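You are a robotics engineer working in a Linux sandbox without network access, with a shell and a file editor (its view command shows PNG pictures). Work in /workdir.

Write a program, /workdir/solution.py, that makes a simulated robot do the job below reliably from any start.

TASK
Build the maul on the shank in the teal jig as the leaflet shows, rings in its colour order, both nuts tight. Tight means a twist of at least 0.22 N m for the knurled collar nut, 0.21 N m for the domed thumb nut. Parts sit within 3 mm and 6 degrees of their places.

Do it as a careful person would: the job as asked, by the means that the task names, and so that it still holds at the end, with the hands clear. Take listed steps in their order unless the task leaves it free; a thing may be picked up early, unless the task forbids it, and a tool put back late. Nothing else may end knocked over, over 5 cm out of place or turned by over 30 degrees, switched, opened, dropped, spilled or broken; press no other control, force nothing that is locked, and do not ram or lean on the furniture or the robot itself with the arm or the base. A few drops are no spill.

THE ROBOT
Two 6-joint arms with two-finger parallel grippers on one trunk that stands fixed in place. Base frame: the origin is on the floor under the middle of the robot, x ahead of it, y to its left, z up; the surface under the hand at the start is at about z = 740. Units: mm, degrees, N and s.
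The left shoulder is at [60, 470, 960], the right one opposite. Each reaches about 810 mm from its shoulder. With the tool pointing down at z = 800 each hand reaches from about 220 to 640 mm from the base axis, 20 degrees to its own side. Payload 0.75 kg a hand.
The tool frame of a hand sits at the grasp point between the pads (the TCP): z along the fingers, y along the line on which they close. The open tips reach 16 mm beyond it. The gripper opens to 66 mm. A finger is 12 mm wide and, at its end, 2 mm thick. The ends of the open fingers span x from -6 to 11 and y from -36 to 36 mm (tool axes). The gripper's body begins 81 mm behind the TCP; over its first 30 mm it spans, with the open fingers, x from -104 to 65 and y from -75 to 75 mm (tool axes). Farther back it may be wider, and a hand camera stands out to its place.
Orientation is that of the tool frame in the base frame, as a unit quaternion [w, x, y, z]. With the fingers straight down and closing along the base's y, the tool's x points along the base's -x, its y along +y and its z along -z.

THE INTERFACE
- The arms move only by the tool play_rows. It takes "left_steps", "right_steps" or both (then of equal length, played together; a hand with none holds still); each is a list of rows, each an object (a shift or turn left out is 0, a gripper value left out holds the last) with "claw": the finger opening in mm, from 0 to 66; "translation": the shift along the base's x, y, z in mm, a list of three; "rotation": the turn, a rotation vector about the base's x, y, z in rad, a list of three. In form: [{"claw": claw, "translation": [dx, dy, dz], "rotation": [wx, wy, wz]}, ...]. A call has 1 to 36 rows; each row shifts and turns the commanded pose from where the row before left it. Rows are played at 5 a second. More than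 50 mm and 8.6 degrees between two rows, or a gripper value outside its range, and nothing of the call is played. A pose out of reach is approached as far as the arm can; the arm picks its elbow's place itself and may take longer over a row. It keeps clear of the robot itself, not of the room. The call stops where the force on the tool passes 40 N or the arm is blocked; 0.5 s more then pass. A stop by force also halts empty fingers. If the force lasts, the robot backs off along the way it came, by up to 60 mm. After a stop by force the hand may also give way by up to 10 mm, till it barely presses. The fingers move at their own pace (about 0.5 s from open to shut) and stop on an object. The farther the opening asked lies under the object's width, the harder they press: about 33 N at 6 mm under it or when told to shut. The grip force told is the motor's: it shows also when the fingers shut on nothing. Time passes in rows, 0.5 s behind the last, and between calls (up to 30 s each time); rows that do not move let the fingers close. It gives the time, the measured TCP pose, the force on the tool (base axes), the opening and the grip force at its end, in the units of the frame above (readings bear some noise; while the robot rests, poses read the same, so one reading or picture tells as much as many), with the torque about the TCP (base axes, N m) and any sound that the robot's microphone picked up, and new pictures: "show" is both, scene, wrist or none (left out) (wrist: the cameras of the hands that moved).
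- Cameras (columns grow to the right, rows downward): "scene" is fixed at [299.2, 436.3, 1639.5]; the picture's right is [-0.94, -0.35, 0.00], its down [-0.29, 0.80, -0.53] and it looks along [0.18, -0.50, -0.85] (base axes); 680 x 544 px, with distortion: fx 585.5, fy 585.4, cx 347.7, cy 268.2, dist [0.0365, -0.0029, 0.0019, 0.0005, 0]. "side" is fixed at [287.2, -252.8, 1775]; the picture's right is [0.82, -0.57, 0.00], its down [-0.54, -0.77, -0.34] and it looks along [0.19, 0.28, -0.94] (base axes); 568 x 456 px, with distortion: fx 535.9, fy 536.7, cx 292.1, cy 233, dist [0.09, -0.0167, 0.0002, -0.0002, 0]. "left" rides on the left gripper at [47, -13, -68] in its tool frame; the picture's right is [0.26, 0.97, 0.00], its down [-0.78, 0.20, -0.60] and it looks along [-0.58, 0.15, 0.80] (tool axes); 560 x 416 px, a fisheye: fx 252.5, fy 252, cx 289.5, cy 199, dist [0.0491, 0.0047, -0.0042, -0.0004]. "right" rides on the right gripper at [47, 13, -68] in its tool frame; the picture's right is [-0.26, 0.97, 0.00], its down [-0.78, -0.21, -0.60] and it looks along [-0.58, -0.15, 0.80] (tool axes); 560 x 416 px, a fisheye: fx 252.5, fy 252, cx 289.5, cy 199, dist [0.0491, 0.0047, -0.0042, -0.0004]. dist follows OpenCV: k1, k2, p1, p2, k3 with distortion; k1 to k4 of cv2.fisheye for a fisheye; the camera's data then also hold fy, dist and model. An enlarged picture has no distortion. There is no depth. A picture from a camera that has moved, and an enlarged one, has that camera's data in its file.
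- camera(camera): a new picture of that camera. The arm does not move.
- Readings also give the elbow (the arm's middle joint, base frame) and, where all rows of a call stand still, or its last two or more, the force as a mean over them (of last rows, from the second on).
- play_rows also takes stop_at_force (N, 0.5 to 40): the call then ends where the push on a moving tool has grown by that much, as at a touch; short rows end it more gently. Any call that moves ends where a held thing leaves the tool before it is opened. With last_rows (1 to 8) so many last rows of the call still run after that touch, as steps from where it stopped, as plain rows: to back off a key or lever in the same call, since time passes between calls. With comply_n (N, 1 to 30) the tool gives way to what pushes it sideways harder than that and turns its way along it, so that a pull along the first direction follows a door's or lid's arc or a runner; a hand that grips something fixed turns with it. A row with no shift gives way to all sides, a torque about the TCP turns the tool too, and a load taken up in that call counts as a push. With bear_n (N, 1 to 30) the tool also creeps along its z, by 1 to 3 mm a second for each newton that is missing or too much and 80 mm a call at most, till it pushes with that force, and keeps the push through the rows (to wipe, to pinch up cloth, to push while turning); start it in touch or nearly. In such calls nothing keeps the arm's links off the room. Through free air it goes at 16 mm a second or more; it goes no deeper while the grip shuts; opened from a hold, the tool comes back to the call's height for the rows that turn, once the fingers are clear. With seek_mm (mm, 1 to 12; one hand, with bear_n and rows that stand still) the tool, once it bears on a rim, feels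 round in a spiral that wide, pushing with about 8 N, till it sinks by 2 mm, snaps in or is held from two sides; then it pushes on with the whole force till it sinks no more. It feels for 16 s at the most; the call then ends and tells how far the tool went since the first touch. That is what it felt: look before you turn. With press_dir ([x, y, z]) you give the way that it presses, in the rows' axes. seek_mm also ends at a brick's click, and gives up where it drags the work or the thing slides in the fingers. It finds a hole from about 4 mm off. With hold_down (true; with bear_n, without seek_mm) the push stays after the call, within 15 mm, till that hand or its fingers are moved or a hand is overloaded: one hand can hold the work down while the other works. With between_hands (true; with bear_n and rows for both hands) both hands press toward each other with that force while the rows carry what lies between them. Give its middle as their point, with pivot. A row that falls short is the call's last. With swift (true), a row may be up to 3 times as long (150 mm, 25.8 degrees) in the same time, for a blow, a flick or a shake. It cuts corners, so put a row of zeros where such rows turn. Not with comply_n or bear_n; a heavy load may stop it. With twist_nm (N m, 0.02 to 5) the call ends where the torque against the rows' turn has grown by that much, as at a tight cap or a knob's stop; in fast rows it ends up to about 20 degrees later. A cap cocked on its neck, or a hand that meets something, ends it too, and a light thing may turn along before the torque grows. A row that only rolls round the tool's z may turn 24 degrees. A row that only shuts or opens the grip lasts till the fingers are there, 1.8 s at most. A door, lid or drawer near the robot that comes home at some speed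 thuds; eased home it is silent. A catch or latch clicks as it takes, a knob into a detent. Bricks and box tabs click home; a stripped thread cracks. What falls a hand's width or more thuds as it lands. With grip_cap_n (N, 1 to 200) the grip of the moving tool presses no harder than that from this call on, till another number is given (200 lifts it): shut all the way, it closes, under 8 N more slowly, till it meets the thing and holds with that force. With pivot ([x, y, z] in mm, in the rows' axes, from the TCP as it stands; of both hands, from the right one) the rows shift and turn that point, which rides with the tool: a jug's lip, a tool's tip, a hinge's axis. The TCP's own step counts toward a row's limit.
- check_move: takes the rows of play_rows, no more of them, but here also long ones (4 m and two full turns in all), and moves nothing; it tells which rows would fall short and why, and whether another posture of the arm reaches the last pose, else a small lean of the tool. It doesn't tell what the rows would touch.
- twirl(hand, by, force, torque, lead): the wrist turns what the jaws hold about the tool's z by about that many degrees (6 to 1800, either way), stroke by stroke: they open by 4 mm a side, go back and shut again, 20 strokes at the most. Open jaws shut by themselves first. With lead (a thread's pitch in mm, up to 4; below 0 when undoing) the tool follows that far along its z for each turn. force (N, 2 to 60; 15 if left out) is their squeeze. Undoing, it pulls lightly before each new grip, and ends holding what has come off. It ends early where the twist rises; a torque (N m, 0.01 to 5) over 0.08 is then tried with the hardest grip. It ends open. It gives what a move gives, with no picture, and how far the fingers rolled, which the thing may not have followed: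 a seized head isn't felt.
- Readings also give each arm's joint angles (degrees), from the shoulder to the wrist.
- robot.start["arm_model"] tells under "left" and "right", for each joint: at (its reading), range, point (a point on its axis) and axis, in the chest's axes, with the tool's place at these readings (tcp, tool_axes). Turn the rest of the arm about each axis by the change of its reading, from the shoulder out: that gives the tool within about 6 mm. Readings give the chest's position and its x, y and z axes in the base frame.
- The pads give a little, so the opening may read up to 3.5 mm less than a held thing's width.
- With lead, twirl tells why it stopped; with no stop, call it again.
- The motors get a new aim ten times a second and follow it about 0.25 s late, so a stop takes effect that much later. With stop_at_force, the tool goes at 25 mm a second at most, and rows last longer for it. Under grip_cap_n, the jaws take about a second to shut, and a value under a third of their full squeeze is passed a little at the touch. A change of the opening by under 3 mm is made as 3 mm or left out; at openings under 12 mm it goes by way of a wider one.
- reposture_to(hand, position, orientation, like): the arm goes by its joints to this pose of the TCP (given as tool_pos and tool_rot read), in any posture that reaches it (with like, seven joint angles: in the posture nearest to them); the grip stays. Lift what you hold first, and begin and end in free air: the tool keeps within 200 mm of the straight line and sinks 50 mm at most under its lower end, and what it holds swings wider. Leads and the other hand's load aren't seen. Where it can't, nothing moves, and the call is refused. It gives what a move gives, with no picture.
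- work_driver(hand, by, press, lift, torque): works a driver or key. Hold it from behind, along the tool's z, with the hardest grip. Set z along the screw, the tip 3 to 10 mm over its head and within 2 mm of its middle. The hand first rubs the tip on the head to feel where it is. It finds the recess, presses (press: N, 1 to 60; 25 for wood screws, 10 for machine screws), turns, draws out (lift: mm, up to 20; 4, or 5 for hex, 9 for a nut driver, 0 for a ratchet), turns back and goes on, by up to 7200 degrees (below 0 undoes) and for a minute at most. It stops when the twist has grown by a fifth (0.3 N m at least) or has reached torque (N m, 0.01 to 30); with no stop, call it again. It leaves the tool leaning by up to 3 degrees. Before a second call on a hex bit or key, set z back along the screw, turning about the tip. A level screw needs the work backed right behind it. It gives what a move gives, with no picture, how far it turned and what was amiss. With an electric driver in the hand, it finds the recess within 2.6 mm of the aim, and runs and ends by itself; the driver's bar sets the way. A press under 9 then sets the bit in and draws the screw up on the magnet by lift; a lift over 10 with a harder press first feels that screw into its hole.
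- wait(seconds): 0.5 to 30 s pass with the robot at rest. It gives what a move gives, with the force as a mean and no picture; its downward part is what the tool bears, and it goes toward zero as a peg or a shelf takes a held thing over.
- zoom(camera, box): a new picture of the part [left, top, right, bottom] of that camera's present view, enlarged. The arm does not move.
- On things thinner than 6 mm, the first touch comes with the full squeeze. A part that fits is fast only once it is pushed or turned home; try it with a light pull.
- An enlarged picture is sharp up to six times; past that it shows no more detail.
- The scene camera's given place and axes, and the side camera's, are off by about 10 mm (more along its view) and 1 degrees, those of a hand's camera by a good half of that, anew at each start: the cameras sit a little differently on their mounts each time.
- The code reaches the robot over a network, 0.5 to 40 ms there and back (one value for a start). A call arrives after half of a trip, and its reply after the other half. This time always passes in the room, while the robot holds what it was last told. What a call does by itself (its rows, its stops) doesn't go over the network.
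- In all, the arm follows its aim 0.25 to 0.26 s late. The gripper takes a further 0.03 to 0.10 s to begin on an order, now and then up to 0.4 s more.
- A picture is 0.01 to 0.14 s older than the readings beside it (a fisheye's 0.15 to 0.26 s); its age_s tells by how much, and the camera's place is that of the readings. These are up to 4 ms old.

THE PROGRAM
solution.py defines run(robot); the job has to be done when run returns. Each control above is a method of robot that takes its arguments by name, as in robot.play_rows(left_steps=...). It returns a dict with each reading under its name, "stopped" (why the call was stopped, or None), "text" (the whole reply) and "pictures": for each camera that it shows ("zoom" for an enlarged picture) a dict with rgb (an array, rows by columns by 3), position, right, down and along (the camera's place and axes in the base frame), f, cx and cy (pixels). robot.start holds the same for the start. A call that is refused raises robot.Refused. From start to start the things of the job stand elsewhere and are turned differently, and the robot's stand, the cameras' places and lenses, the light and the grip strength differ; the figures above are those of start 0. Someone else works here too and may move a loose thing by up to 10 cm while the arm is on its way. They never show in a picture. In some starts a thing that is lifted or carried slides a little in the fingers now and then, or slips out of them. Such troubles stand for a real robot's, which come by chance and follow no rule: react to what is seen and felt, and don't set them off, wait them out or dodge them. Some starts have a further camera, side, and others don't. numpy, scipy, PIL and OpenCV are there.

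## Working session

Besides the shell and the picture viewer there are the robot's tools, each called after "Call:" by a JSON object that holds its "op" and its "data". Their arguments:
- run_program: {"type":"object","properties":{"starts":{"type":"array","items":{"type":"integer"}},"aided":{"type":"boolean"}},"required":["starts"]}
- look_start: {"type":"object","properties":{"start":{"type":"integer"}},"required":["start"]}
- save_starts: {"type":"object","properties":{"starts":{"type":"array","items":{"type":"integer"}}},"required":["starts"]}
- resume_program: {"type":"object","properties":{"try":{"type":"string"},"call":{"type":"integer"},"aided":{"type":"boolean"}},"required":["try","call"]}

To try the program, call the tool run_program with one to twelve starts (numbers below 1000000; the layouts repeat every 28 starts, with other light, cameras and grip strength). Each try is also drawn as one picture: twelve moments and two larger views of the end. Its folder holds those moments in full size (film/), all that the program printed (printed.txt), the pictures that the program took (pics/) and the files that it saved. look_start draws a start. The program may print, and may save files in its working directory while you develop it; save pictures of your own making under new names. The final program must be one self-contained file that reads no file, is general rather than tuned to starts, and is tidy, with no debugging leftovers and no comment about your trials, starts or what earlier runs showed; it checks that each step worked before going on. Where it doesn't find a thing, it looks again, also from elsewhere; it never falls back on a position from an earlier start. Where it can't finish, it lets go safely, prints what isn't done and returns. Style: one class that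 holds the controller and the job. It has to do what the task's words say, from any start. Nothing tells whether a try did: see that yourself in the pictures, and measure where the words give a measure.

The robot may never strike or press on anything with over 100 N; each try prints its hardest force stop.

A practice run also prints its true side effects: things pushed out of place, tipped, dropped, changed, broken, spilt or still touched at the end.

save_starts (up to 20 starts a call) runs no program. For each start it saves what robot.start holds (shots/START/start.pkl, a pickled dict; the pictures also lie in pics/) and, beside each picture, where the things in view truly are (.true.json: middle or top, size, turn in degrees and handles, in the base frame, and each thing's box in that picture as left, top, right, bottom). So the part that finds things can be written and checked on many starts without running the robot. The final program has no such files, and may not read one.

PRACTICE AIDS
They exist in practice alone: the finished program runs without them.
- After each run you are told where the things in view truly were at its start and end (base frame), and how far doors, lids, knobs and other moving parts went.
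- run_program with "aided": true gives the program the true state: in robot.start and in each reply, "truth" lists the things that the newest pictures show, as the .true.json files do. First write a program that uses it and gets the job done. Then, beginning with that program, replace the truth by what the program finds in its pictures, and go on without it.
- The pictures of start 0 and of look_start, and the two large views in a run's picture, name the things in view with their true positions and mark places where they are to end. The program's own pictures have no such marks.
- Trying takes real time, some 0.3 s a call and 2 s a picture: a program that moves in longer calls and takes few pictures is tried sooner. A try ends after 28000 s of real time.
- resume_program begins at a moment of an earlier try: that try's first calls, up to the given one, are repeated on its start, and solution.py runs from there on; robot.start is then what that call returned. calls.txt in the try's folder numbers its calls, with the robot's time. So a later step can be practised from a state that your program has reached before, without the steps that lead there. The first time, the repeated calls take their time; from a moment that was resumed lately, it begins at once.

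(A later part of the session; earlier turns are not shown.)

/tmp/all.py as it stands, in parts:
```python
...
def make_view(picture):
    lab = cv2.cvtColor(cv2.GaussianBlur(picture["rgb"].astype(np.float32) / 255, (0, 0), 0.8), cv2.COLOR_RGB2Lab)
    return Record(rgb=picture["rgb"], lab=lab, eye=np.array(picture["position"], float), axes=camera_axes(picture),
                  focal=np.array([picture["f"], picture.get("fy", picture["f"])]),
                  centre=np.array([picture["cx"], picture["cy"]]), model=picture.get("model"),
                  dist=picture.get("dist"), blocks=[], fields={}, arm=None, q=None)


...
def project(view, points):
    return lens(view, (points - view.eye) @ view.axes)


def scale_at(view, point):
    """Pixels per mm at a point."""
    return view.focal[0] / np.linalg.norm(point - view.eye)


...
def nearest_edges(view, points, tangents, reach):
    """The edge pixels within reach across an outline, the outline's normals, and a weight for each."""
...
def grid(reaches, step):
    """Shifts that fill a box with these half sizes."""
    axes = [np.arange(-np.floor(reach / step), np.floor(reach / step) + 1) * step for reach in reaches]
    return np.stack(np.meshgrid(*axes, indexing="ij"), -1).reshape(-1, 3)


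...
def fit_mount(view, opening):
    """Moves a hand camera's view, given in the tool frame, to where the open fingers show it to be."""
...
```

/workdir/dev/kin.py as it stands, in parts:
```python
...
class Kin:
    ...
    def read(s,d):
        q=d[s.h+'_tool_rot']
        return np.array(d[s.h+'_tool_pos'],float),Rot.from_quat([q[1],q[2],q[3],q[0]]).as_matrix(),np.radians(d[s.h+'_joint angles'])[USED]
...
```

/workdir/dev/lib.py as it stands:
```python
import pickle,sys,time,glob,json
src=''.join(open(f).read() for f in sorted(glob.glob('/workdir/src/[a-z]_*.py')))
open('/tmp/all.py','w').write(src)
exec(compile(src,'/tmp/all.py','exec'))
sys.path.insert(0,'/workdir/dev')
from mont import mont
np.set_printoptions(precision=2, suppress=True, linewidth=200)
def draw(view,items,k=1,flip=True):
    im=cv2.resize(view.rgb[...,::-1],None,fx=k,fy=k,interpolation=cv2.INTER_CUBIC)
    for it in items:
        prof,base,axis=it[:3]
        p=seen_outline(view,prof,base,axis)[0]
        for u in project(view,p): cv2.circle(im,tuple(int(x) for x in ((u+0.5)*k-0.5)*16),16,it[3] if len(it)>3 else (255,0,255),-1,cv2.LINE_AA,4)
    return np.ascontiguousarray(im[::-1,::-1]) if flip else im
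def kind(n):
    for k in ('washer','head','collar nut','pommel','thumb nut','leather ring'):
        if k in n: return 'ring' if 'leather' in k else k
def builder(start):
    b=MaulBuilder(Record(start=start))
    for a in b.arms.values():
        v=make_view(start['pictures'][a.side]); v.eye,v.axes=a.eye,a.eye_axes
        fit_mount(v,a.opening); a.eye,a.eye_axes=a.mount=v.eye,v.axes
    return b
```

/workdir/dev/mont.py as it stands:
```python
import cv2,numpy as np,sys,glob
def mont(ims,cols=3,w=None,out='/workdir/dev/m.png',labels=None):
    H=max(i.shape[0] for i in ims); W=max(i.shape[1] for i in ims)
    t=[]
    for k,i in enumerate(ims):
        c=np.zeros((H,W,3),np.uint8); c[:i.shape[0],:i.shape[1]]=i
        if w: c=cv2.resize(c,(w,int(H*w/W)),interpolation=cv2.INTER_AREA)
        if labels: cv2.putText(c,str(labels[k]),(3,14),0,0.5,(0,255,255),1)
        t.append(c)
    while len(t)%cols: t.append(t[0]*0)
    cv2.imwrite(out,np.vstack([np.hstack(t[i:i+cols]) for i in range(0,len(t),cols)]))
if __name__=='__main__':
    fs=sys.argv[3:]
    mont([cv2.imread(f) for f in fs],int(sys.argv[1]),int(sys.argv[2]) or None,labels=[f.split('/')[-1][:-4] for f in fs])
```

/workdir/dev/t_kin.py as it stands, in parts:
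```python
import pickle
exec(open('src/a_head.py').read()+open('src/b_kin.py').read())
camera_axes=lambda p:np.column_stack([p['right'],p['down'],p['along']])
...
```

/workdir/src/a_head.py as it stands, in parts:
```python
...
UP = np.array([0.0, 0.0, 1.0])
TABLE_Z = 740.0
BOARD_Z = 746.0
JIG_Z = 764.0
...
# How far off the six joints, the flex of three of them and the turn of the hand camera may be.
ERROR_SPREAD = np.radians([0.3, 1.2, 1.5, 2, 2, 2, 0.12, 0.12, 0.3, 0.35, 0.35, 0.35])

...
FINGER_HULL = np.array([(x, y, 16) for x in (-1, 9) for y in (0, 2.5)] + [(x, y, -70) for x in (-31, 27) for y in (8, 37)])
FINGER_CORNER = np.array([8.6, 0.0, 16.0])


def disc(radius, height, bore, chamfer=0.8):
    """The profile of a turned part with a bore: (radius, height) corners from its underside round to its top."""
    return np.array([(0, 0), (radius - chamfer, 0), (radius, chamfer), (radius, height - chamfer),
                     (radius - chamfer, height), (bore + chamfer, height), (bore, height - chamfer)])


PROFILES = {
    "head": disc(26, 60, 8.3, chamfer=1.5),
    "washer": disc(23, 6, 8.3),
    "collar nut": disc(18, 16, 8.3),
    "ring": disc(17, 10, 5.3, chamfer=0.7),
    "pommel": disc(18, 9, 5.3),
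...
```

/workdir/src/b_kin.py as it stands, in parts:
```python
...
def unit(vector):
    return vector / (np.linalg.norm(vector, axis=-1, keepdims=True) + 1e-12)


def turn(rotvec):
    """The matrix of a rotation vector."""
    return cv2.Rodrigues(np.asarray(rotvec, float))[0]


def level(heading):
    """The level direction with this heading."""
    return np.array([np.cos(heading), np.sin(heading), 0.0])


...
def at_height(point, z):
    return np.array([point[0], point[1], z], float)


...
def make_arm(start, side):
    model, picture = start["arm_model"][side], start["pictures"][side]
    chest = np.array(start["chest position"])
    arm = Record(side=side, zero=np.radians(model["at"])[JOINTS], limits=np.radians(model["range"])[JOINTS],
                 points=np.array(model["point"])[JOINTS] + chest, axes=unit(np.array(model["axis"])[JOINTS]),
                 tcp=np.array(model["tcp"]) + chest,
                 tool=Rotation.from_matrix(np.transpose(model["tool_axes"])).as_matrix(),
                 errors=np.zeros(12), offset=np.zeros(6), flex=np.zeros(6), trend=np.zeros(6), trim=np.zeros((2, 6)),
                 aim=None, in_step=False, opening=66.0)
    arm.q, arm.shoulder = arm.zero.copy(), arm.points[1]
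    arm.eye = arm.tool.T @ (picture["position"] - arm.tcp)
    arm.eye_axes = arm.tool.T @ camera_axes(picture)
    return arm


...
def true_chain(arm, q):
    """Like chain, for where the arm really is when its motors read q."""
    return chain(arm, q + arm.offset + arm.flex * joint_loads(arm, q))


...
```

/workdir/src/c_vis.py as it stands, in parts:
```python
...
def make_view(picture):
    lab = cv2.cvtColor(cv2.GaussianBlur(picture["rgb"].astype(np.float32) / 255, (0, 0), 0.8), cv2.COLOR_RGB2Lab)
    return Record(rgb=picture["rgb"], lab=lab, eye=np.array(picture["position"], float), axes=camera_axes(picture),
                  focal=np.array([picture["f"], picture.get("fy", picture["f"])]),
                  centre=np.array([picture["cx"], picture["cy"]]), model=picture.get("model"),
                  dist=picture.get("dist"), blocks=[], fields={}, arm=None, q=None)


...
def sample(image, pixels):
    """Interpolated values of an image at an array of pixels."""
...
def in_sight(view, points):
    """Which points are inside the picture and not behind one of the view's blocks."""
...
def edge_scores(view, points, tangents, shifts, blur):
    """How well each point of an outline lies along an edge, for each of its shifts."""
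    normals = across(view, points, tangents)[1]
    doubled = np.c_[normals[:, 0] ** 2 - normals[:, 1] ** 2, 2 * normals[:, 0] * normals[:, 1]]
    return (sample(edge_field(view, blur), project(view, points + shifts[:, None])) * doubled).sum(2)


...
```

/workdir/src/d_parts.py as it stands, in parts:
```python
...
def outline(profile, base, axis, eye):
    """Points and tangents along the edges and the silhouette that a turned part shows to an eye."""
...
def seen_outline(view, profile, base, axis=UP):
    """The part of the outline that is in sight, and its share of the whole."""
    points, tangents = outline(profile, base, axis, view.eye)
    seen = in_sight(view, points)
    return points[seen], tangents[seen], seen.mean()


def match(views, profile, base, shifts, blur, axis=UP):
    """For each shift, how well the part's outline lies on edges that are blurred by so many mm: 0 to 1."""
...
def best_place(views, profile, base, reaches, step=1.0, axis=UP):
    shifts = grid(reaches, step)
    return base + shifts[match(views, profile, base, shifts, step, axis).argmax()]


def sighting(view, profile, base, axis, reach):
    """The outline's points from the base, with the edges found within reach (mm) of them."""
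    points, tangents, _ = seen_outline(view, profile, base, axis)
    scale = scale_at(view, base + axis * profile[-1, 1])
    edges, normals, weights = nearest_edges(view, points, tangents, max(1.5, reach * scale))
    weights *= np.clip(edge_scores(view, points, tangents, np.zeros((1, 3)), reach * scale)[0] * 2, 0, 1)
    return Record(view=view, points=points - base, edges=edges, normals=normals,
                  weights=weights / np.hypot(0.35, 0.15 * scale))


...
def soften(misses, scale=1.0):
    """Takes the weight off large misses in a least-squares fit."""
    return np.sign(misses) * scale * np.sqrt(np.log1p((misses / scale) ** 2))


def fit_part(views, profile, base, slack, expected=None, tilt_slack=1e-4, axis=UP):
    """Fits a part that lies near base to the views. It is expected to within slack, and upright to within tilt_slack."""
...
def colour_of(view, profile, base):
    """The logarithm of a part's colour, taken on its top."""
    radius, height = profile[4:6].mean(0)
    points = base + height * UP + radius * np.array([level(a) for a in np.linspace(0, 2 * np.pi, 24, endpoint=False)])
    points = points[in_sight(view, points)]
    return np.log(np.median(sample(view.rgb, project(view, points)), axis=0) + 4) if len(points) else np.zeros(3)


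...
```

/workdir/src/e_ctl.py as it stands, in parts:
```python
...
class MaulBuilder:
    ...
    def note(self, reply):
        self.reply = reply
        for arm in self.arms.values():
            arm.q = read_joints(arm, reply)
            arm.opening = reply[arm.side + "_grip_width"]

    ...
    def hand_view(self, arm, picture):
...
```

View /workdir/dev/m.png

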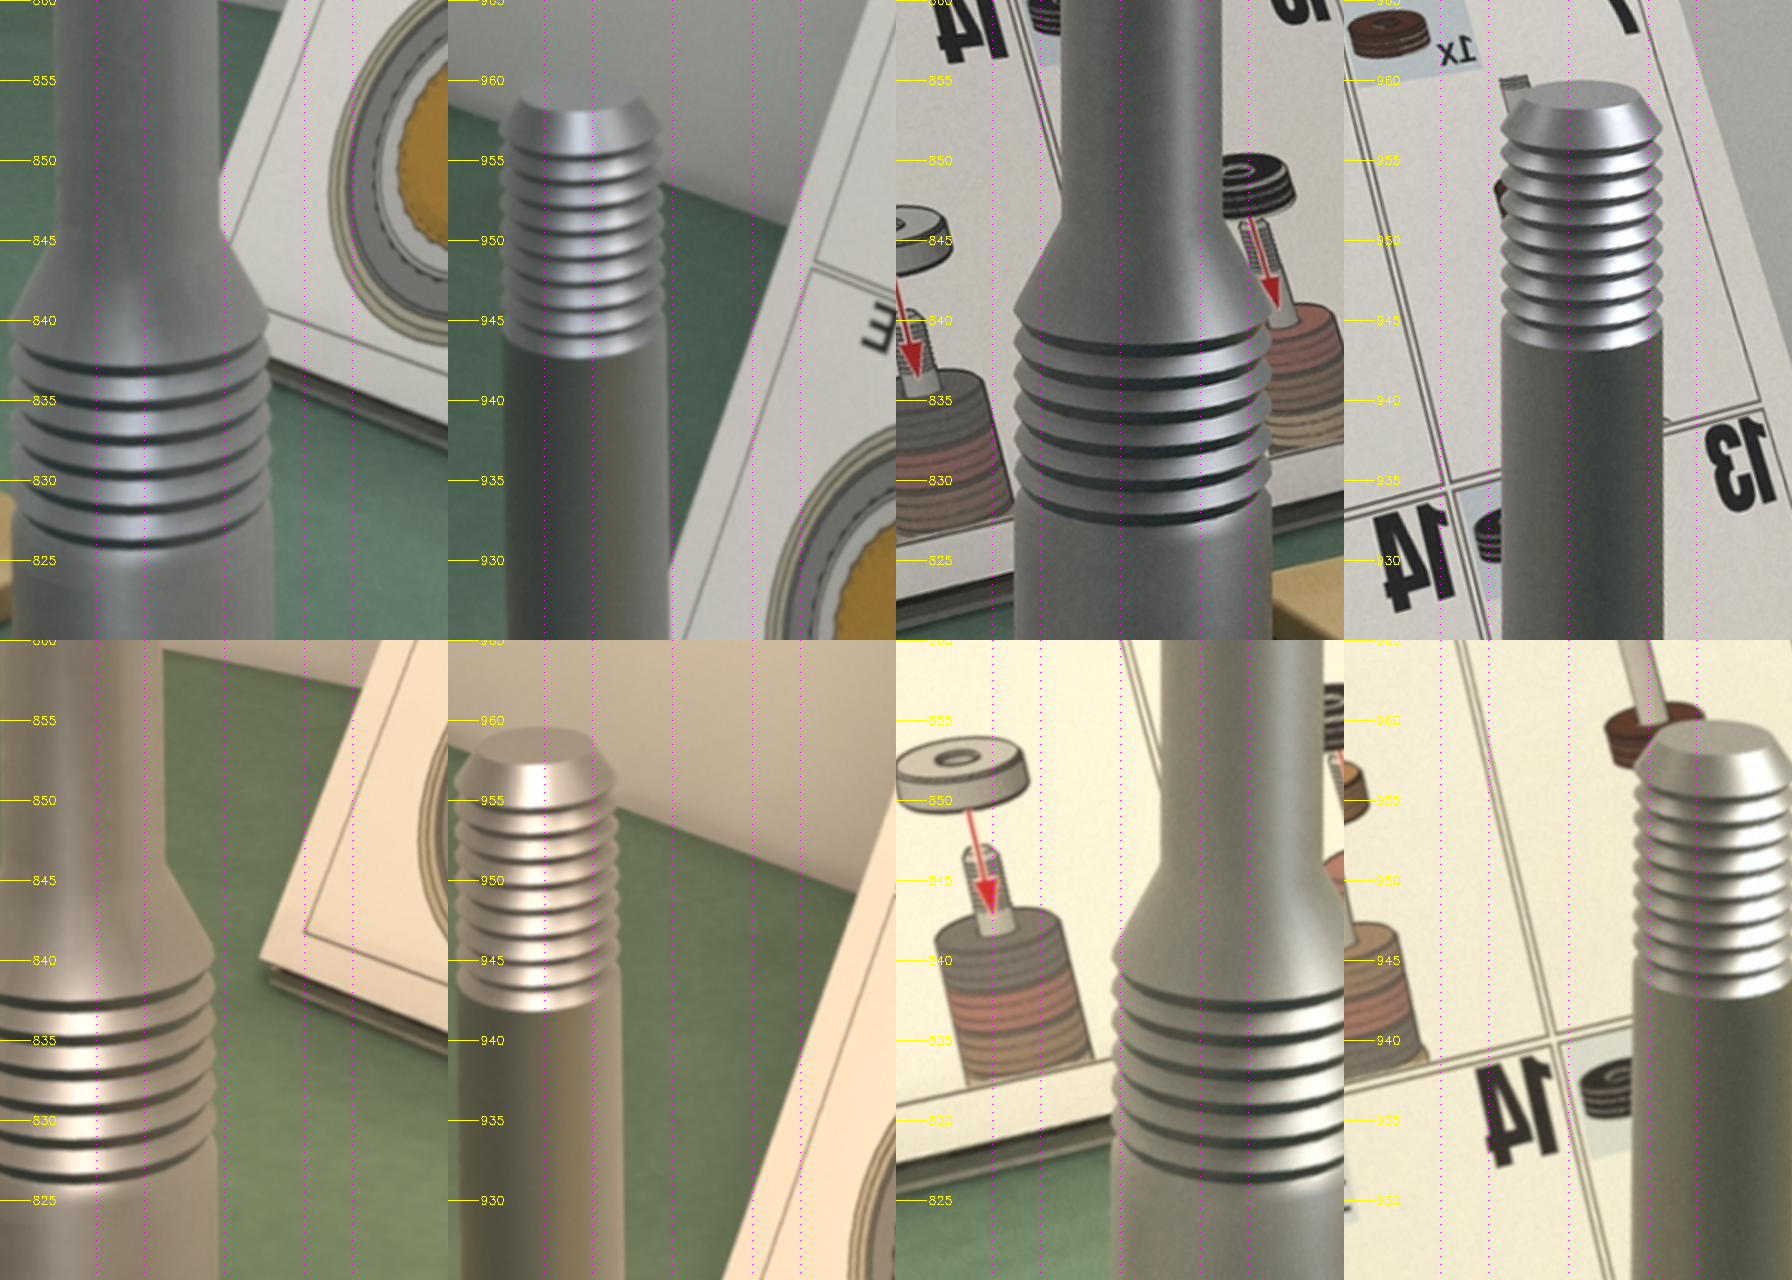

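```bash
cd /workdir && sed -i 's/^SHANK = .*/SHANK = np.array([(8, 0), (8, 75), (5, 81), (5, 191), (3.5, 193), (0, 193)])/' src/a_head.py && cat > dev/b5.py <<'E'
exec(open('/workdir/dev/lib.py').read())
ims=[]
L=pickle.load(open(f'runs/011_start5/log.pkl','rb'))
b=builder(L['start']); a=b.arms['right']; a.offset=np.radians([0,-.39,.38,1.12,-.2,1.11])
def dome(R,c,h0,r0,h1,r1,h2,r2,h3,r3): return np.array([(0,0),(R-c,0),(R,c),(R,h0),(r0,h1),(r1,h2),(r2,h3),(r3,20),(0,20)],float)
fn=dome; p=np.array([13.9,.8,12,13,13,11,16.5,7.5,18.8,3.5]); p0=p.copy()
V=[];F=[]
for sh in L['shots']:
    if 'dome' in sh['tag'] and not sh['picture'].get('model'):
        b.note(sh['reply']); v=b.hand_view(a,sh['picture']); V.append(v)
        x=best_place([v],fn(*p),np.array([460,-382,746.]),(8,8,0),1); F.append(fit_part([v],fn(*p),x,np.array([10,10,.1])))
for reach in (5,4,3,2,2):
    S=[]
    for v,f in zip(V,F):
        pts,tg=outline(fn(*p),f.base,f.axis,v.eye); J=[]
        for k in range(len(p)):
            q=p.copy(); q[k]+=1e-7; J.append((outline(fn(*q),f.base,f.axis,v.eye)[0]-pts)/1e-7)
        S.append((pts-f.base,np.array(J),nearest_edges(v,pts,tg,reach)))
    def res(x):
        r=[]
        for i,(v,f,(pts,J,(e,nn,w))) in enumerate(zip(V,F,S)):
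            c=x[3*i:3*i+3]; P=f.base+c+(pts+np.tensordot(x[6:],J,1))
            r.append(soften(((project(v,P)-e)*nn).sum(1)*w/0.5)); r.append([(f.base[2]+c[2]-746)/0.1])
        return np.r_[np.concatenate(r),(p+x[6:]-p0)/0.7]
    x=least_squares(res,np.zeros(6+len(p)),x_scale='jac').x; p+=x[6:]
    for i,f in enumerate(F): f.base=f.base+x[3*i:3*i+3]
print(p,[f.base for f in F])
ims=[]
for v,f in zip(V,F):
    im=draw(v,[(fn(*p),f.base,f.axis)],2,flip=False); c=(project(v,f.base+10*UP)*2).astype(int); ims.append(im[max(c[1]-280,0):c[1]+280,max(c[0]-280,0):c[0]+280][::-1,::-1])
mont(ims,2)
E
python3 dev/b5.py
cat > dev/b6.py <<'E'
exec(open('/workdir/dev/lib.py').read())
def table_colour(v):
    a=v.lab[...,1]; m=(a<-4)&(v.lab[...,0]>15)
    return np.log(np.median(v.rgb[m],axis=0)+4),m.mean()
D=[]
for s in range(40):
    st=pickle.load(open(f'shots/{s}/start.pkl','rb')); b=MaulBuilder(Record(start=st))
    T={}
    for f in glob.glob(f'shots/{s}/pics/*.true.json'):
        j=json.load(open(f)); j=j if isinstance(j,list) else j.get('things',j)
        for t in j: T[(t['name'],tuple(t['centre']))]=t
    for a in b.arms.values():
        v=make_view(st['pictures'][a.side]); v.eye,v.axes=a.eye,a.eye_axes
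        r=fit_mount(v,a.opening)
        if r>0.2: print('mount',s,a.side,r,v.eye-a.eye)
        a.eye,a.eye_axes=v.eye,v.axes
        v=b.hand_view(a,st['pictures'][a.side])
        th=[Record(name=t['name'],profile=PROFILES[kind(t['name'])],base=np.r_[t['centre'][:2],t['foot_top_z'][0]]) for t in T.values() if kind(t['name'])]
        near=[t for t in th if seen_outline(v,t.profile,t.base)[2]>0.8 and scale_at(v,t.base)>0.55]
        if len(near)<2: continue
        G=grid((45,45,0),2.5); sh0=G[sum(match([v],t.profile,t.base,G,2.5) for t in near).argmax()]
        ref,sh=table_colour(v)
        for t in near:
            f=fit_part([v],t.profile,best_place([v],t.profile,t.base+sh0,(12,12,0)),np.array([10,10,5]))
            if f.share>0.9 and f.score>0.3: D.append((t.name,s,a.side,f.score,colour_of(v,t.profile,f.base),ref,sh))
pickle.dump(D,open('dev/col.pkl','wb'))
for n in sorted({d[0] for d in D}):
    c=np.array([d[4]-d[5] for d in D if d[0]==n]); c=np.c_[c[:,0]-c[:,1],c[:,2]-c[:,1],c[:,1],[d[3] for d in D if d[0]==n]]
    print(f'{n:22}',len(c),np.median(c,0),c.min(0),c.max(0))
print(np.exp(np.percentile([d[5] for d in D],[0,50,100],axis=0)),min(d[6] for d in D))
E
python3 dev/b6.py
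```

```text
[13.78  1.62 13.04 13.24 13.64 10.83 16.69  8.93 18.73  3.5 ] [array([ 461.43, -381.81,  745.93]), array([ 460.18, -380.74,  746.13])]
beige leather ring     32 [ 0.38 -0.14  0.3   0.55] [ 0.23 -0.17 -0.31  0.43] [ 0.54 -0.1   0.47  0.71]
black leather ring     26 [ 0.25  0.14 -0.66  0.71] [ 0.22  0.08 -0.76  0.57] [ 0.28  0.16 -0.51  0.76]
blue leather ring      23 [-0.02  0.49 -0.22  0.8 ] [-0.04  0.46 -0.28  0.75] [-0.    0.51 -0.18  0.82]
brown leather ring     52 [ 0.55 -0.12 -0.36  0.72] [ 0.02 -0.2  -0.62  0.47] [ 0.58  0.45 -0.12  0.78]
domed thumb nut        1 [ 0.39 -0.56 -0.04  0.63] [ 0.39 -0.56 -0.04  0.63] [ 0.39 -0.56 -0.04  0.63]
green leather ring     3 [-0.06 -0.1  -0.15  0.76] [-0.07 -0.11 -0.18  0.74] [-0.06 -0.08 -0.12  0.77]
knurled collar nut     12 [ 0.44 -0.72  0.15  0.74] [ 0.19 -0.79 -0.12  0.67] [ 0.47 -0.36  0.75  0.83]
maul head              5 [0.22 0.08 0.7  0.7 ] [0.19 0.07 0.6  0.61] [0.23 0.09 0.72 0.73]
pommel ring            8 [0.2  0.13 0.37 0.71] [0.18 0.1  0.15 0.61] [0.21 0.15 0.66 0.8 ]
red leather ring       41 [ 0.94  0.06 -0.55  0.76] [ 0.8   0.02 -0.7   0.48] [ 0.99  0.09 -0.43  0.8 ]
[[ 76.  88.  71.]
 [102. 115.  90.]
 [142. 164. 134.]] 0.28367960164835165
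```

View /workdir/dev/m.png

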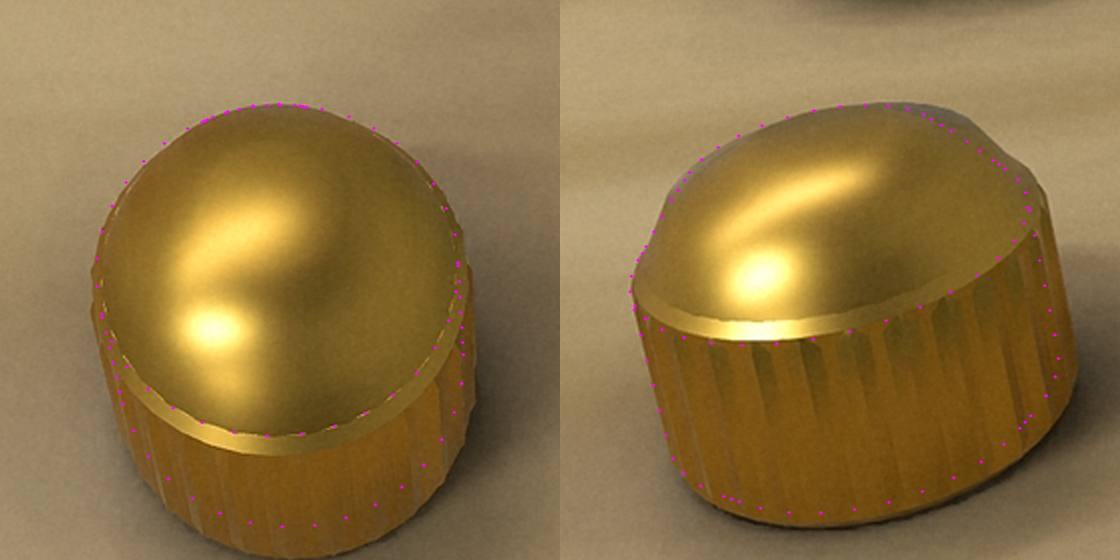

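```bash
cd /workdir && python3 - <<'E'
s=open('dev/b5.py').read()
s=s.replace("h3,r3): return","h3,r3,H): return").replace("(r3,20),(0,20)","(r3,H),(0,H)").replace("[13.9,.8,12,13,13,11,16.5,7.5,18.8,3.5]","[14.4,.8,14,13.5,15,11.5,18.5,7.5,21,3.5,22]").replace("(5,4,3,2,2)","(8,8,5,4,3,2,2)")
open('dev/b5.py','w').write(s)
E
python3 dev/b5.py
```

```text
[14.34  0.92 13.73 13.21 14.79 10.9  18.03  7.7  19.42  3.24 21.85] [array([ 460.22, -381.86,  745.97]), array([ 459.99, -381.44,  746.03])]
```

View /workdir/dev/m.png

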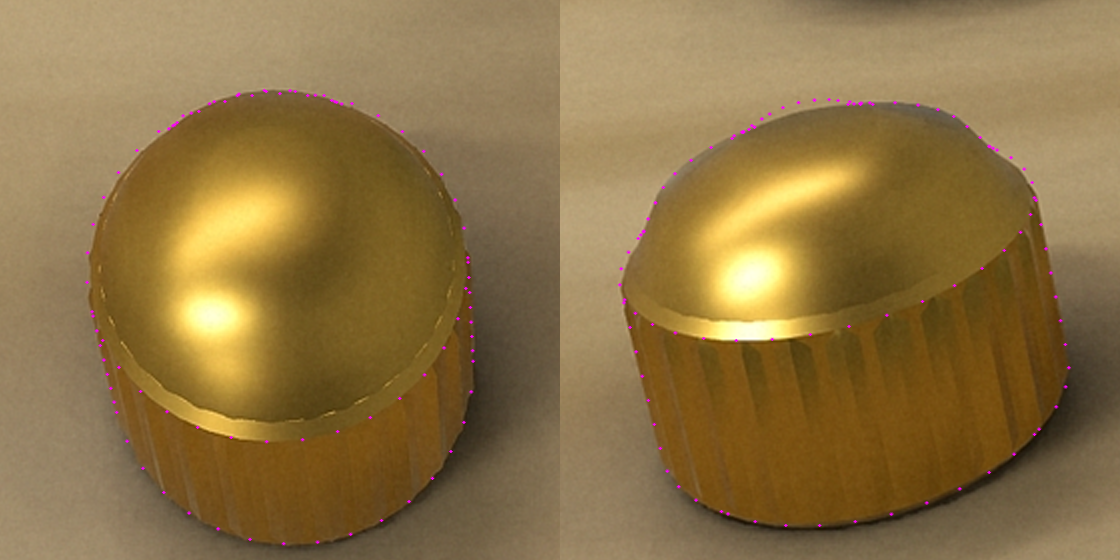

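```bash
cd /workdir && python3 - <<'E'
s=open('src/a_head.py').read()
a=s.index('PROFILES = {')
s=s[:a]+'''def kind(profile, colour, shine=0.15, rest=0.0, grip=0.0):
    """A sort of part: its colour against the table's (red, blue, light), how much its light varies,
    how high above the board it rests and how high above its base the pads take it."""
    return Record(profile=profile, radius=profile[:, 0].max(), height=profile[:, 1].max(), colour=np.array(colour),
                  spread=np.array([0.1, 0.08 + 0.2 * abs(colour[1]), shine]), rest=rest, grip=grip)


SHANK = np.array([(8, 0), (8, 75), (5, 81), (5, 191), (3.5, 193), (0, 193)])
RING = disc(17, 10, 5.3, chamfer=0.7)
DOME = np.array([(0, 0), (13.3, 0), (14.2, 0.8), (14.2, 13.4), (12.6, 14.4), (10.6, 17.8), (5.5, 20), (0, 20.3)])
KINDS = {
    "head": kind(disc(26, 60, 8.3, chamfer=1.5), (0.2, 0.08, 0.65), shine=0.2, grip=52),
    "washer": kind(disc(23, 6, 8.3), (0.2, 0.13, 0.1), shine=0.3, rest=8, grip=5),
    "collar nut": kind(disc(18.1, 16, 8.3), (0.4, -0.68, 0.2), shine=0.4, grip=12),
    "black ring": kind(RING, (0.25, 0.14, -0.66)),
    "red ring": kind(RING, (0.92, 0.06, -0.55)),
    "brown ring": kind(RING, (0.55, -0.12, -0.36)),
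    "beige ring": kind(RING, (0.36, -0.14, 0.3)),
    "blue ring": kind(RING, (-0.02, 0.49, -0.22)),
    "green ring": kind(RING, (-0.06, -0.1, -0.15)),
    "pommel": kind(disc(18, 9, 5.3), (0.2, 0.13, 0.45), shine=0.3),
    "thumb nut": kind(DOME, (0.4, -0.62, 0.0), shine=0.3, grip=11),
}
TEAL = np.array([-0.08, 0.28, -0.35])
'''
s=s.replace('FINGER_CORNER = np.array([8.6, 0.0, 16.0])\n','''PAD = np.array([3.5, 0.0, 9.0])
PAD_OVER_TIP = 8.6

''')
open('src/a_head.py','w').write(s)
s=open('src/d_parts.py').read()
a=s.index('def sighting'); 
s=s[:a]+'''def soften(misses, scale):
    """Takes the weight off large misses in a least-squares fit."""
    return np.sign(misses) * scale * np.sqrt(np.log1p((misses / scale) ** 2))


def fit_part(views, profile, base, slack, tilt_slack=1e-4, expected=None, axis=UP):
    """Fits a part near base to the views' edges. It is expected to within slack, and upright to within tilt_slack."""
    expected = base if expected is None else expected

    def misses(change):
        rotation = turn([*change[3:], 0])
        gaps = [((project(view, base + change[:3] + (points - base) @ rotation.T) - edges) * normals).sum(1) * weights
                for view, points, edges, normals, weights in marks]
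        return np.r_[soften(np.concatenate(gaps), 1) / 2, (base + change[:3] - expected) / slack,
                     np.cross(UP, rotation @ axis)[:2] / tilt_slack]

    for reach in (1.5, 0.8, 0.5):
        marks = []
        for view in views:
            points, tangents, _ = seen_outline(view, profile, base, axis)
            if len(points):
                scale = scale_at(view, points.mean(0))
                edges, normals, weights = nearest_edges(view, points, tangents, max(1.5, reach * scale))
                weights *= np.clip(2 * edge_scores(view, points, tangents, np.zeros((1, 3)), reach * scale)[0], 0, 1)
                marks.append((view, points, edges, normals, weights / np.hypot(0.35, 0.1 * scale)))
        if not marks:
            return Record(base=base, axis=axis, score=0.0, share=0.0)
        result = least_squares(misses, np.zeros(5), x_scale="jac", ftol=1e-4, max_nfev=15)
        base, axis = base + result.x[:3], turn([*result.x[3:], 0]) @ axis
    return Record(base=base, axis=axis, score=match(views, profile, base, np.zeros((1, 3)), 0.3, axis)[0],
                  share=max(seen_outline(view, profile, base, axis)[2] for view in views),
                  covariance=np.linalg.inv(result.jac.T @ result.jac))


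def candidates(view, profile, centre, reach):
    """Places on a level square round centre where the view may show an upright part, the likeliest first."""
    found = []
    for tile in centre + grid((reach + 20, reach + 20, 0), 40):
        if in_sight(view, tile + grid((20, 20, 0), 20)).any():
            shifts = grid((22, 22, 0), 2)
            scores = edge_scores(view, *outline(profile, tile, UP, view.eye), shifts, 1.5 * scale_at(view, tile)).mean(1)
            peaks = (scores == maximum_filter(scores.reshape(23, 23), 7).ravel()) & (np.abs(shifts).max(1) < 21)
            found += [(scores[i], tile + shifts[i]) for i in np.flatnonzero(peaks & (scores > 0.2))]
    places = []
    for _, place in sorted(found, key=lambda item: -item[0]):
        if all(np.linalg.norm(place - other) > 12 for other in places):
            places.append(place)
    return places


def tint(view, rgb):
    """Colours against that of the table, as logarithms: red over green, blue over green, and green."""
    return (np.log(rgb + 4.0) - view.table) @ np.array([[1, 0, 0], [-1, -1, 1], [0, 1, 0]])


def colour_miss(view, sort, base, axis=UP):
    """How far the colour on top of a part is from that of a sort, in spreads."""
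    radius, height = sort.profile[4:6].mean(0)
    spokes = unit(np.cross(axis, [level(a) + [0, 0, 0.01] for a in np.linspace(0, 2 * np.pi, 24, endpoint=False)]))
    points = base + height * axis + radius * spokes
    points = points[in_sight(view, points)]
    if len(points) < 6:
        return np.inf
    return np.linalg.norm((tint(view, np.median(sample(view.rgb, project(view, points)), axis=0)) - sort.colour) / sort.spread)


def detect(view, centre, reach):
    """The upright parts that a view shows on the table round centre."""
    found, places = [], {}
    for name, sort in KINDS.items():
        if id(sort.profile) not in places:
            places[id(sort.profile)] = candidates(view, sort.profile, at_height(centre, BOARD_Z + sort.rest), reach)
        for place in [p for p in places[id(sort.profile)] if colour_miss(view, sort, p) < 3][:6]:
            part = fit_part([view], sort.profile, place, np.array([20, 20, 6]), tilt_slack=0.06)
            part.name, part.view = name, view
            part.merit = part.score - 0.02 * colour_miss(view, sort, part.base) ** 2
            if part.merit > 0.42 and part.share > 0.7:
                found.append(part)
    parts = []
    for part in sorted(found, key=lambda part: -part.merit):
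        if all(np.linalg.norm((part.base - other.base)[:2]) > 24 for other in parts):
            parts.append(part)
    return parts


def teal_spot(view):
    """The middle of the largest teal patch on the table, and how much of its surroundings is teal."""
    x, y = np.meshgrid(np.arange(250, 850, 4.0), np.arange(-600, 600, 4.0))
    points = np.dstack([x, y, np.full_like(x, (TABLE_Z + JIG_Z) / 2)])
    teal = np.linalg.norm((tint(view, sample(view.rgb, project(view, points))) - TEAL) / [0.15, 0.13, 0.7], axis=2) < 1
    shares = cv2.GaussianBlur((teal & in_sight(view, points)).astype(np.float32), (0, 0), 10)
    return points.reshape(-1, 3)[shares.argmax()], shares.max()


# ---------------------------------------------------------------- calibration

def place_view(view):
    """Sets a hand camera's view to where the calibrated arm had that camera."""
    tcp, tool = true_chain(view.arm, view.q)[:2]
    view.eye, view.axes = tcp + tool @ view.arm.eye, tool @ view.arm.eye_axes


def sighting(view, part, thing):
    """A fitted part in the camera's own axes, as a measurement of an upright thing."""
    covariance = part.covariance + np.diag([0.4, 0.4, 0.4, 0.004, 0.004]) ** 2
    return Record(view=view, thing=thing, base=(part.base - view.eye) @ view.axes, axis=part.axis @ view.axes,
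                  weights=np.linalg.inv(np.linalg.cholesky(covariance)))


def calibrate(arm):
    """Fits the arm's joint errors, its camera's turn on the mount and the things' places to its sightings."""
    things = list({id(seen.thing): seen.thing for seen in arm.sightings}.values())
    views = list({id(seen.view): seen.view for seen in arm.sightings}.values())

    def misses(values, scale):
        errors = values[:12] * ERROR_SPREAD
        arm.offset, arm.flex[[1, 2, 4]], mount = errors[:6], errors[6:9], turn(errors[9:])
        arm.eye, arm.eye_axes = PAD + mount @ (arm.mount[0] - PAD), mount @ arm.mount[1]
        for view in views:
            place_view(view)
        for thing, place in zip(things, values[12:].reshape(-1, 2)):
            thing.base = at_height(place, thing.base[2])
        gaps = np.array([seen.weights @ np.r_[seen.view.eye + seen.view.axes @ seen.base - seen.thing.base,
                                              (seen.view.axes @ seen.axis)[1::-1] * [-1, 1]] for seen in arm.sightings])
        sizes = np.linalg.norm(gaps, axis=1, keepdims=True) + 1e-9
        return np.r_[(gaps * soften(sizes, scale) / sizes).ravel(), values[:12]]

    values = np.concatenate([arm.errors] + [thing.base[:2] for thing in things])
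    for scale in (30, 3):
        values = least_squares(misses, values, args=(scale,), x_scale="jac", ftol=1e-4, max_nfev=30).x
    arm.errors = values[:12]
    return np.linalg.norm(misses(values, 1e3)[:-12].reshape(-1, 5), axis=1)
'''
open('src/d_parts.py','w').write(s)
s=open('src/c_vis.py').read()
s=s.replace('''    return Record(rgb=picture["rgb"], lab=lab, eye''','''    green = picture["rgb"][(lab[..., 1] < -4) & (lab[..., 0] > 15)]
    return Record(rgb=picture["rgb"], lab=lab, table=np.log(np.median(green, axis=0) + 4) if len(green) > 99 else np.zeros(3), eye''')
open('src/c_vis.py','w').write(s)
s=open('src/a_head.py').read()
s=s.replace("[0.3, 1.2, 1.5, 2, 2, 2, 0.12","[0.3, 1.2, 1.5, 3, 2.5, 2.5, 0.12")
open('src/a_head.py','w').write(s)
s=open('src/b_kin.py').read()
s=s.replace("aim=None,","sightings=[], things=[], aim=None,")
open('src/b_kin.py','w').write(s)
s=open('dev/lib.py').read()
s=s.replace("def kind(n):","def name_of(n):").replace("return 'ring' if 'leather' in k else k","return n.replace(' leather','') if 'leather' in k else k")
open('dev/lib.py','w').write(s)
E
cat > dev/b7.py <<'E'
exec(open('/workdir/dev/lib.py').read())
ims=[]
for run in ('010_start3','010_start4','011_start6'):
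    L=pickle.load(open(f'runs/{run}/log.pkl','rb'))
    b=builder(L['start'])
    TT=[(name_of(t['name']),np.array(t['centre'])) for t in L['start']['truth'] if name_of(t['name'])]
    for a in b.arms.values():
        for sh in L['shots']:
            if sh['side']!=a.side: continue
            b.note(sh['reply']); v=b.hand_view(a,sh['picture'])
            if sh['tag'] in('home','survey'):
                t0=time.time()
                parts=detect(v,np.array([530,165 if a.side=='left' else -330,0]),160)
                for p in parts:
                    near=[t for t in a.things if t.name==p.name and np.linalg.norm((t.base-p.base)[:2])<45]
                    if not near: near=[Record(name=p.name,base=at_height(p.base,BOARD_Z+KINDS[p.name].rest))]; a.things+=near
                    a.sightings.append(sighting(v,p,near[0]))
                t1=time.time(); r=calibrate(a); print(run,a.side,' '.join(f'{p.name[:3]}{p.score:.2f}/{p.merit:.2f}' for p in parts),round(t1-t0,1),round(time.time()-t1,1))
            elif sh['tag']=='shank' and sh['picture'].get('model'):
                p,s=teal_spot(v); print('   teal',p,round(s,2),tint(v,sample(v.rgb,project(v,p+[[30,0,12]]))))
        print(np.degrees(a.errors*ERROR_SPREAD),r.round(1))
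        for t in a.things:
            n,c=min(TT,key=lambda x:np.linalg.norm((x[1]-t.base)[:2])); print('  ',t.name,'' if n==t.name else n,(t.base-c)[:2],sum(s.thing is t for s in a.sightings),end=';')
        print()
E
python3 dev/b7.py
```

```text
010_start3 left red0.77/0.75 blu0.78/0.75 gre0.74/0.70 bro0.72/0.69 bla0.68/0.66 bro0.67/0.64 bei0.62/0.61 bro0.63/0.61 bei0.50/0.50 3.2 0.1
010_start3 left blu0.82/0.80 red0.80/0.80 gre0.77/0.74 bro0.74/0.73 bro0.74/0.71 bla0.75/0.70 bla0.70/0.68 bro0.70/0.68 bei0.51/0.50 3.0 0.1
010_start3 left gre0.76/0.75 bro0.75/0.74 red0.79/0.74 bla0.73/0.70 bla0.73/0.70 bei0.71/0.70 bro0.74/0.66 bei0.64/0.62 2.5 0.2
010_start3 left gre0.79/0.78 bro0.78/0.76 blu0.80/0.75 bla0.75/0.72 bla0.73/0.71 red0.75/0.71 bro0.72/0.71 bro0.75/0.68 bei0.62/0.62 bei0.60/0.60 2.9 0.3
010_start3 left blu0.83/0.82 red0.81/0.81 gre0.79/0.79 bro0.76/0.76 bro0.77/0.75 bla0.76/0.73 red0.78/0.68 bei0.63/0.62 2.6 0.3
010_start3 left bro0.75/0.73 gre0.76/0.73 bla0.75/0.73 red0.77/0.71 bla0.73/0.71 bro0.75/0.70 bei0.62/0.61 2.6 0.4
   teal [522. -76. 752.] 0.6 [[-0.05  0.24 -0.38]]
   teal [526. -80. 752.] 0.61 [[-0.02  0.23 -0.41]]
   teal [538. -84. 752.] 0.47 [[-0.05  0.23 -0.19]]
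   teal [ 250. -600.  752.] 0.0 [[ 0.13  0.21 -3.1 ]]
[ 0.    0.57 -0.16 -0.62 -1.59  1.89 -0.04 -0.1  -0.02 -0.01 -0.05 -0.04] [1.  1.1 0.8 1.  1.2 1.  1.1 0.9 1.8 0.8 1.5 0.6 0.5 1.5 1.  1.2 0.4 0.5 0.6 1.  0.8 0.8 1.9 1.2 1.3 1.  0.6 1.4 1.1 0.9 1.5 0.8 0.8 0.9 0.8 1.6 1.1 1.2 1.  1.2 1.4 1.  1.2 0.9 0.7 0.7 1.1 1.3 1.2
 0.4 0.7]
   red ring  [8.37 0.92] 3;   blue ring  [8.15 0.63] 4;   green ring brown ring [-57.58   1.43] 6;   brown ring  [8.41 0.67] 5;   black ring  [8.7  1.59] 5;   brown ring  [8.93 0.36] 4;   beige ring  [8.67 0.06] 3;   brown ring  [8.54 1.18] 6;   beige ring  [9.38 0.83] 6;   black ring  [9.3  0.03] 5;   red ring  [ 9.1  -0.35] 4;
010_start3 right pom0.80/0.80 col0.77/0.77 hea0.73/0.72 thu0.64/0.64 was0.64/0.63 3.0 0.1
010_start3 right pom0.82/0.81 col0.77/0.76 hea0.75/0.75 thu0.67/0.66 pom0.48/0.45 3.1 0.1
010_start3 right pom0.86/0.83 col0.77/0.76 was0.71/0.71 hea0.71/0.70 2.6 0.2
010_start3 right col0.70/0.69 hea0.66/0.66 pom0.65/0.64 thu0.64/0.61 was0.59/0.59 2.9 0.2
010_start3 right pom0.82/0.80 col0.76/0.76 was0.73/0.73 hea0.70/0.70 2.8 0.2
010_start3 right col0.80/0.79 hea0.75/0.75 pom0.68/0.68 was0.65/0.65 thu0.66/0.63 2.9 0.3
   teal [510. -80. 752.] 0.59 [[-0.06  0.27 -0.27]]
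   teal [510. -84. 752.] 0.59 [[-0.07  0.23 -0.27]]
   teal [518. -84. 752.] 0.52 [[-0.05  0.23 -0.19]]
   teal [ 250. -600.  752.] 0.0 [[ 0.12  0.23 -3.35]]
   teal [534. -56. 752.] 0.3 [[-0.03  0.21 -0.14]]
   teal [ 554. -108.  752.] 0.19 [[ 0.03  0.02 -0.19]]
[ 0.01 -0.47 -0.08 -1.49  1.24 -0.42  0.1  -0.08  0.31 -0.19  0.1  -0.01] [1.7 2.8 3.1 1.3 1.1 2.3 1.7 2.6 2.9 0.5 2.5 2.7 1.5 2.4 2.3 1.8 1.5 0.9 1.5 3.9 2.5 2.1 1.6 2.9 2.4 1.9 1.8 1.9]
   pommel  [-1.58 -3.86] 6;   collar nut  [-0.9  -3.49] 6;   head  [-2.05 -4.38] 6;   thumb nut  [-2.52 -4.07] 4;   washer  [-2.69 -5.26] 5;   pommel washer [-0.27 -5.26] 1;
010_start4 left red0.80/0.79 blu0.78/0.75 bro0.74/0.70 bla0.70/0.67 gre0.72/0.66 bro0.64/0.61 bei0.46/0.45 2.8 0.1
010_start4 left blu0.84/0.83 red0.82/0.82 bro0.78/0.77 bla0.76/0.75 bro0.77/0.74 bla0.78/0.74 gre0.77/0.74 bei0.52/0.50 3.1 0.1
010_start4 left red0.81/0.78 bro0.78/0.77 gre0.79/0.76 bro0.74/0.73 bla0.76/0.73 bla0.76/0.73 bei0.71/0.71 bro0.78/0.68 2.3 0.2
010_start4 left red0.84/0.82 gre0.82/0.82 blu0.84/0.79 bro0.79/0.78 bla0.79/0.78 red0.78/0.74 bro0.74/0.74 bla0.74/0.73 bro0.78/0.69 bei0.66/0.65 bei0.61/0.60 3.4 0.2
010_start4 left blu0.84/0.84 red0.84/0.83 gre0.81/0.80 bro0.79/0.78 bro0.77/0.77 bla0.77/0.76 bla0.78/0.73 red0.80/0.68 bei0.67/0.67 2.7 0.3
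010_start4 left red0.81/0.78 bla0.77/0.76 bla0.77/0.75 gre0.80/0.75 bro0.75/0.74 bro0.78/0.73 bei0.65/0.64 2.8 0.4
   teal [514. -80. 752.] 0.58 [[-0.04  0.23 -0.38]]
   teal [514. -80. 752.] 0.59 [[-0.02  0.23 -0.43]]
   teal [522. -84. 752.] 0.47 [[-0.01  0.23 -0.21]]
   teal [ 250. -600.  752.] 0.0 [[-0.01 -0.01 -0.03]]
[-0.01  0.39 -0.57  0.11  0.54 -0.8  -0.02 -0.04  0.15  0.    0.09  0.01] [1.2 1.  1.3 2.1 2.1 1.7 0.5 0.6 1.2 1.  1.6 0.9 1.5 0.9 0.5 1.2 1.2 0.9 1.  1.1 1.1 0.7 0.2 0.7 0.6 0.8 0.6 1.8 1.1 1.  1.6 1.1 1.  2.  1.3 1.2 0.4 0.7 1.1 1.5 0.7 0.9 1.3 1.2 0.5 1.3 1.3 0.9 0.7
 1.3]
   red ring  [ 1.72 -0.28] 4;   blue ring  [ 1.54 -1.39] 4;   brown ring  [ 1.88 -0.53] 5;   black ring  [ 3.21 -0.7 ] 6;   green ring brown ring [-63.31   5.34] 6;   brown ring  [ 3.   -1.05] 6;   beige ring  [ 2.84 -2.18] 5;   black ring  [ 1.63 -1.92] 5;   red ring  [ 1.39 -1.98] 4;   brown ring  [ 1.49 -1.46] 3;   beige ring  [ 1.39 -1.43] 2;
010_start4 right pom0.82/0.81 col0.82/0.79 hea0.74/0.74 thu0.67/0.67 was0.64/0.64 3.1 0.1
010_start4 right pom0.83/0.82 col0.82/0.80 was0.68/0.68 thu0.67/0.66 3.0 0.1
010_start4 right pom0.85/0.80 was0.70/0.70 thu0.66/0.64 2.4 0.1
010_start4 right col0.75/0.74 pom0.68/0.68 thu0.66/0.61 hea0.57/0.57 was0.56/0.56 3.1 0.2
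010_start4 right col0.77/0.77 pom0.79/0.76 was0.72/0.72 hea0.70/0.70 thu0.67/0.65 3.0 0.2
010_start4 right hea0.77/0.75 pom0.74/0.74 was0.66/0.65 thu0.65/0.64 2.6 0.3
   teal [526. -88. 752.] 0.58 [[-0.03  0.26 -0.23]]
   teal [522. -88. 752.] 0.58 [[-0.07  0.26 -0.29]]
   teal [530. -88. 752.] 0.49 [[-0.05  0.21 -0.15]]
   teal [ 250. -600.  752.] 0.0 [[-0.31 -0.13 -3.11]]
   teal [542. -68. 752.] 0.34 [[-0.01  0.23 -0.15]]
   teal [ 566. -124.  752.] 0.13 [[ 0.07 -0.03 -0.33]]
[ 0.02  0.51 -0.53 -4.74  1.15  1.54 -0.   -0.15  0.39  0.01  0.01  0.03] [1.9 3.1 3.3 1.9 1.3 2.3 2.7 1.2 1.2 2.5 1.1 1.9 3.6 1.3 3.6 2.5 1.6 3.2 3.7 1.7 3.5 2.9 4.7 2.6 0.4 0.6]
   pommel  [  4.19 -12.66] 6;   collar nut  [  5.71 -11.6 ] 4;   head  [  6.46 -13.64] 4;   thumb nut  [  2.84 -13.6 ] 6;   washer  [  4.05 -14.89] 6;
011_start6 left red0.77/0.74 blu0.77/0.72 red0.74/0.71 bro0.73/0.70 bei0.56/0.55 1.9 0.1
011_start6 left blu0.84/0.84 red0.83/0.82 bro0.78/0.77 red0.80/0.77 bro0.77/0.76 bei0.63/0.62 2.2 0.1
011_start6 left red0.82/0.76 bro0.77/0.76 gre0.78/0.75 bla0.76/0.75 bro0.78/0.74 red0.74/0.73 blu0.81/0.69 bla0.68/0.67 bei0.62/0.62 bei0.60/0.60 3.0 0.2
011_start6 left blu0.84/0.83 red0.82/0.81 gre0.79/0.78 bro0.78/0.76 bro0.74/0.73 bla0.76/0.72 red0.79/0.70 bei0.63/0.62 2.4 0.2
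011_start6 left bla0.78/0.77 bro0.76/0.75 bro0.76/0.74 red0.77/0.74 gre0.78/0.73 bla0.77/0.72 bro0.76/0.72 bei0.66/0.66 2.4 0.4
   teal [502. -88. 752.] 0.6 [[-0.02  0.23 -0.32]]
   teal [522. -96. 752.] 0.51 [[-0.04  0.22 -0.31]]
   teal [ 562. -128.  752.] 0.02 [[ 0.   -0.01 -0.1 ]]
[ 0.01 -0.48 -0.07  3.84  0.49  0.36  0.02  0.02  0.32 -0.09 -0.11 -0.07] [1.6 1.8 2.3 1.8 1.9 0.8 1.  0.9 1.7 1.  1.4 1.4 1.2 1.8 3.3 1.1 2.7 1.1 3.3 1.9 2.4 0.9 1.  1.5 1.5 2.6 0.9 1.2 1.3 3.5 2.5 3.7 3.3 1.9 0.8 0.8 1.4]
   red ring  [ -3.81 -11.18] 4;   blue ring  [ -5.85 -11.14] 4;   red ring  [ -9.19 -12.71] 5;   brown ring  [ -6.97 -10.64] 5;   beige ring  [ -9.17 -10.59] 4;   brown ring  [ -2.73 -12.34] 4;   green ring black ring [11.85 49.61] 3;   black ring  [ -6.93 -13.39] 3;   black ring  [ -2.97 -14.66] 2;   beige ring  [ -6.52 -15.74] 2;   brown ring  [ -5.63 -14.89] 1;
011_start6 right pom0.83/0.80 col0.77/0.77 was0.71/0.71 thu0.69/0.68 2.8 0.0
011_start6 right pom0.84/0.80 col0.77/0.77 was0.75/0.75 thu0.72/0.70 2.4 0.1
011_start6 right was0.68/0.67 col0.67/0.67 thu0.69/0.67 pom0.67/0.66 hea0.50/0.49 3.0 0.1
011_start6 right was0.81/0.78 col0.72/0.72 pom0.75/0.72 2.7 0.2
011_start6 right pom0.83/0.81 col0.79/0.79 hea0.73/0.73 thu0.69/0.68 was0.68/0.68 2.7 0.4
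   teal [510. -60. 752.] 0.58 [[-0.07  0.24 -0.24]]
   teal [522. -56. 752.] 0.5 [[-0.07  0.18 -0.16]]
   teal [570. -56. 752.] 0.04 [[ 0.01 -0.01  0.04]]
[-0.    0.01  0.11  5.97 -1.12 -1.03 -0.03 -0.25  0.13  0.34  0.51 -0.05] [ 1.6  2.   2.9  2.4  1.1  2.1  2.1  2.8  3.1  2.3  3.7  3.2  2.1 10.4  9.8  8.2  3.5  2.8  2.7  3.3  4.4]
   pommel  [ 1.45 20.45] 5;   collar nut  [-1.11 22.51] 5;   washer  [ 5.37 20.86] 5;   thumb nut  [ 2.56 18.47] 4;   head  [-0.63 23.74] 2;
```

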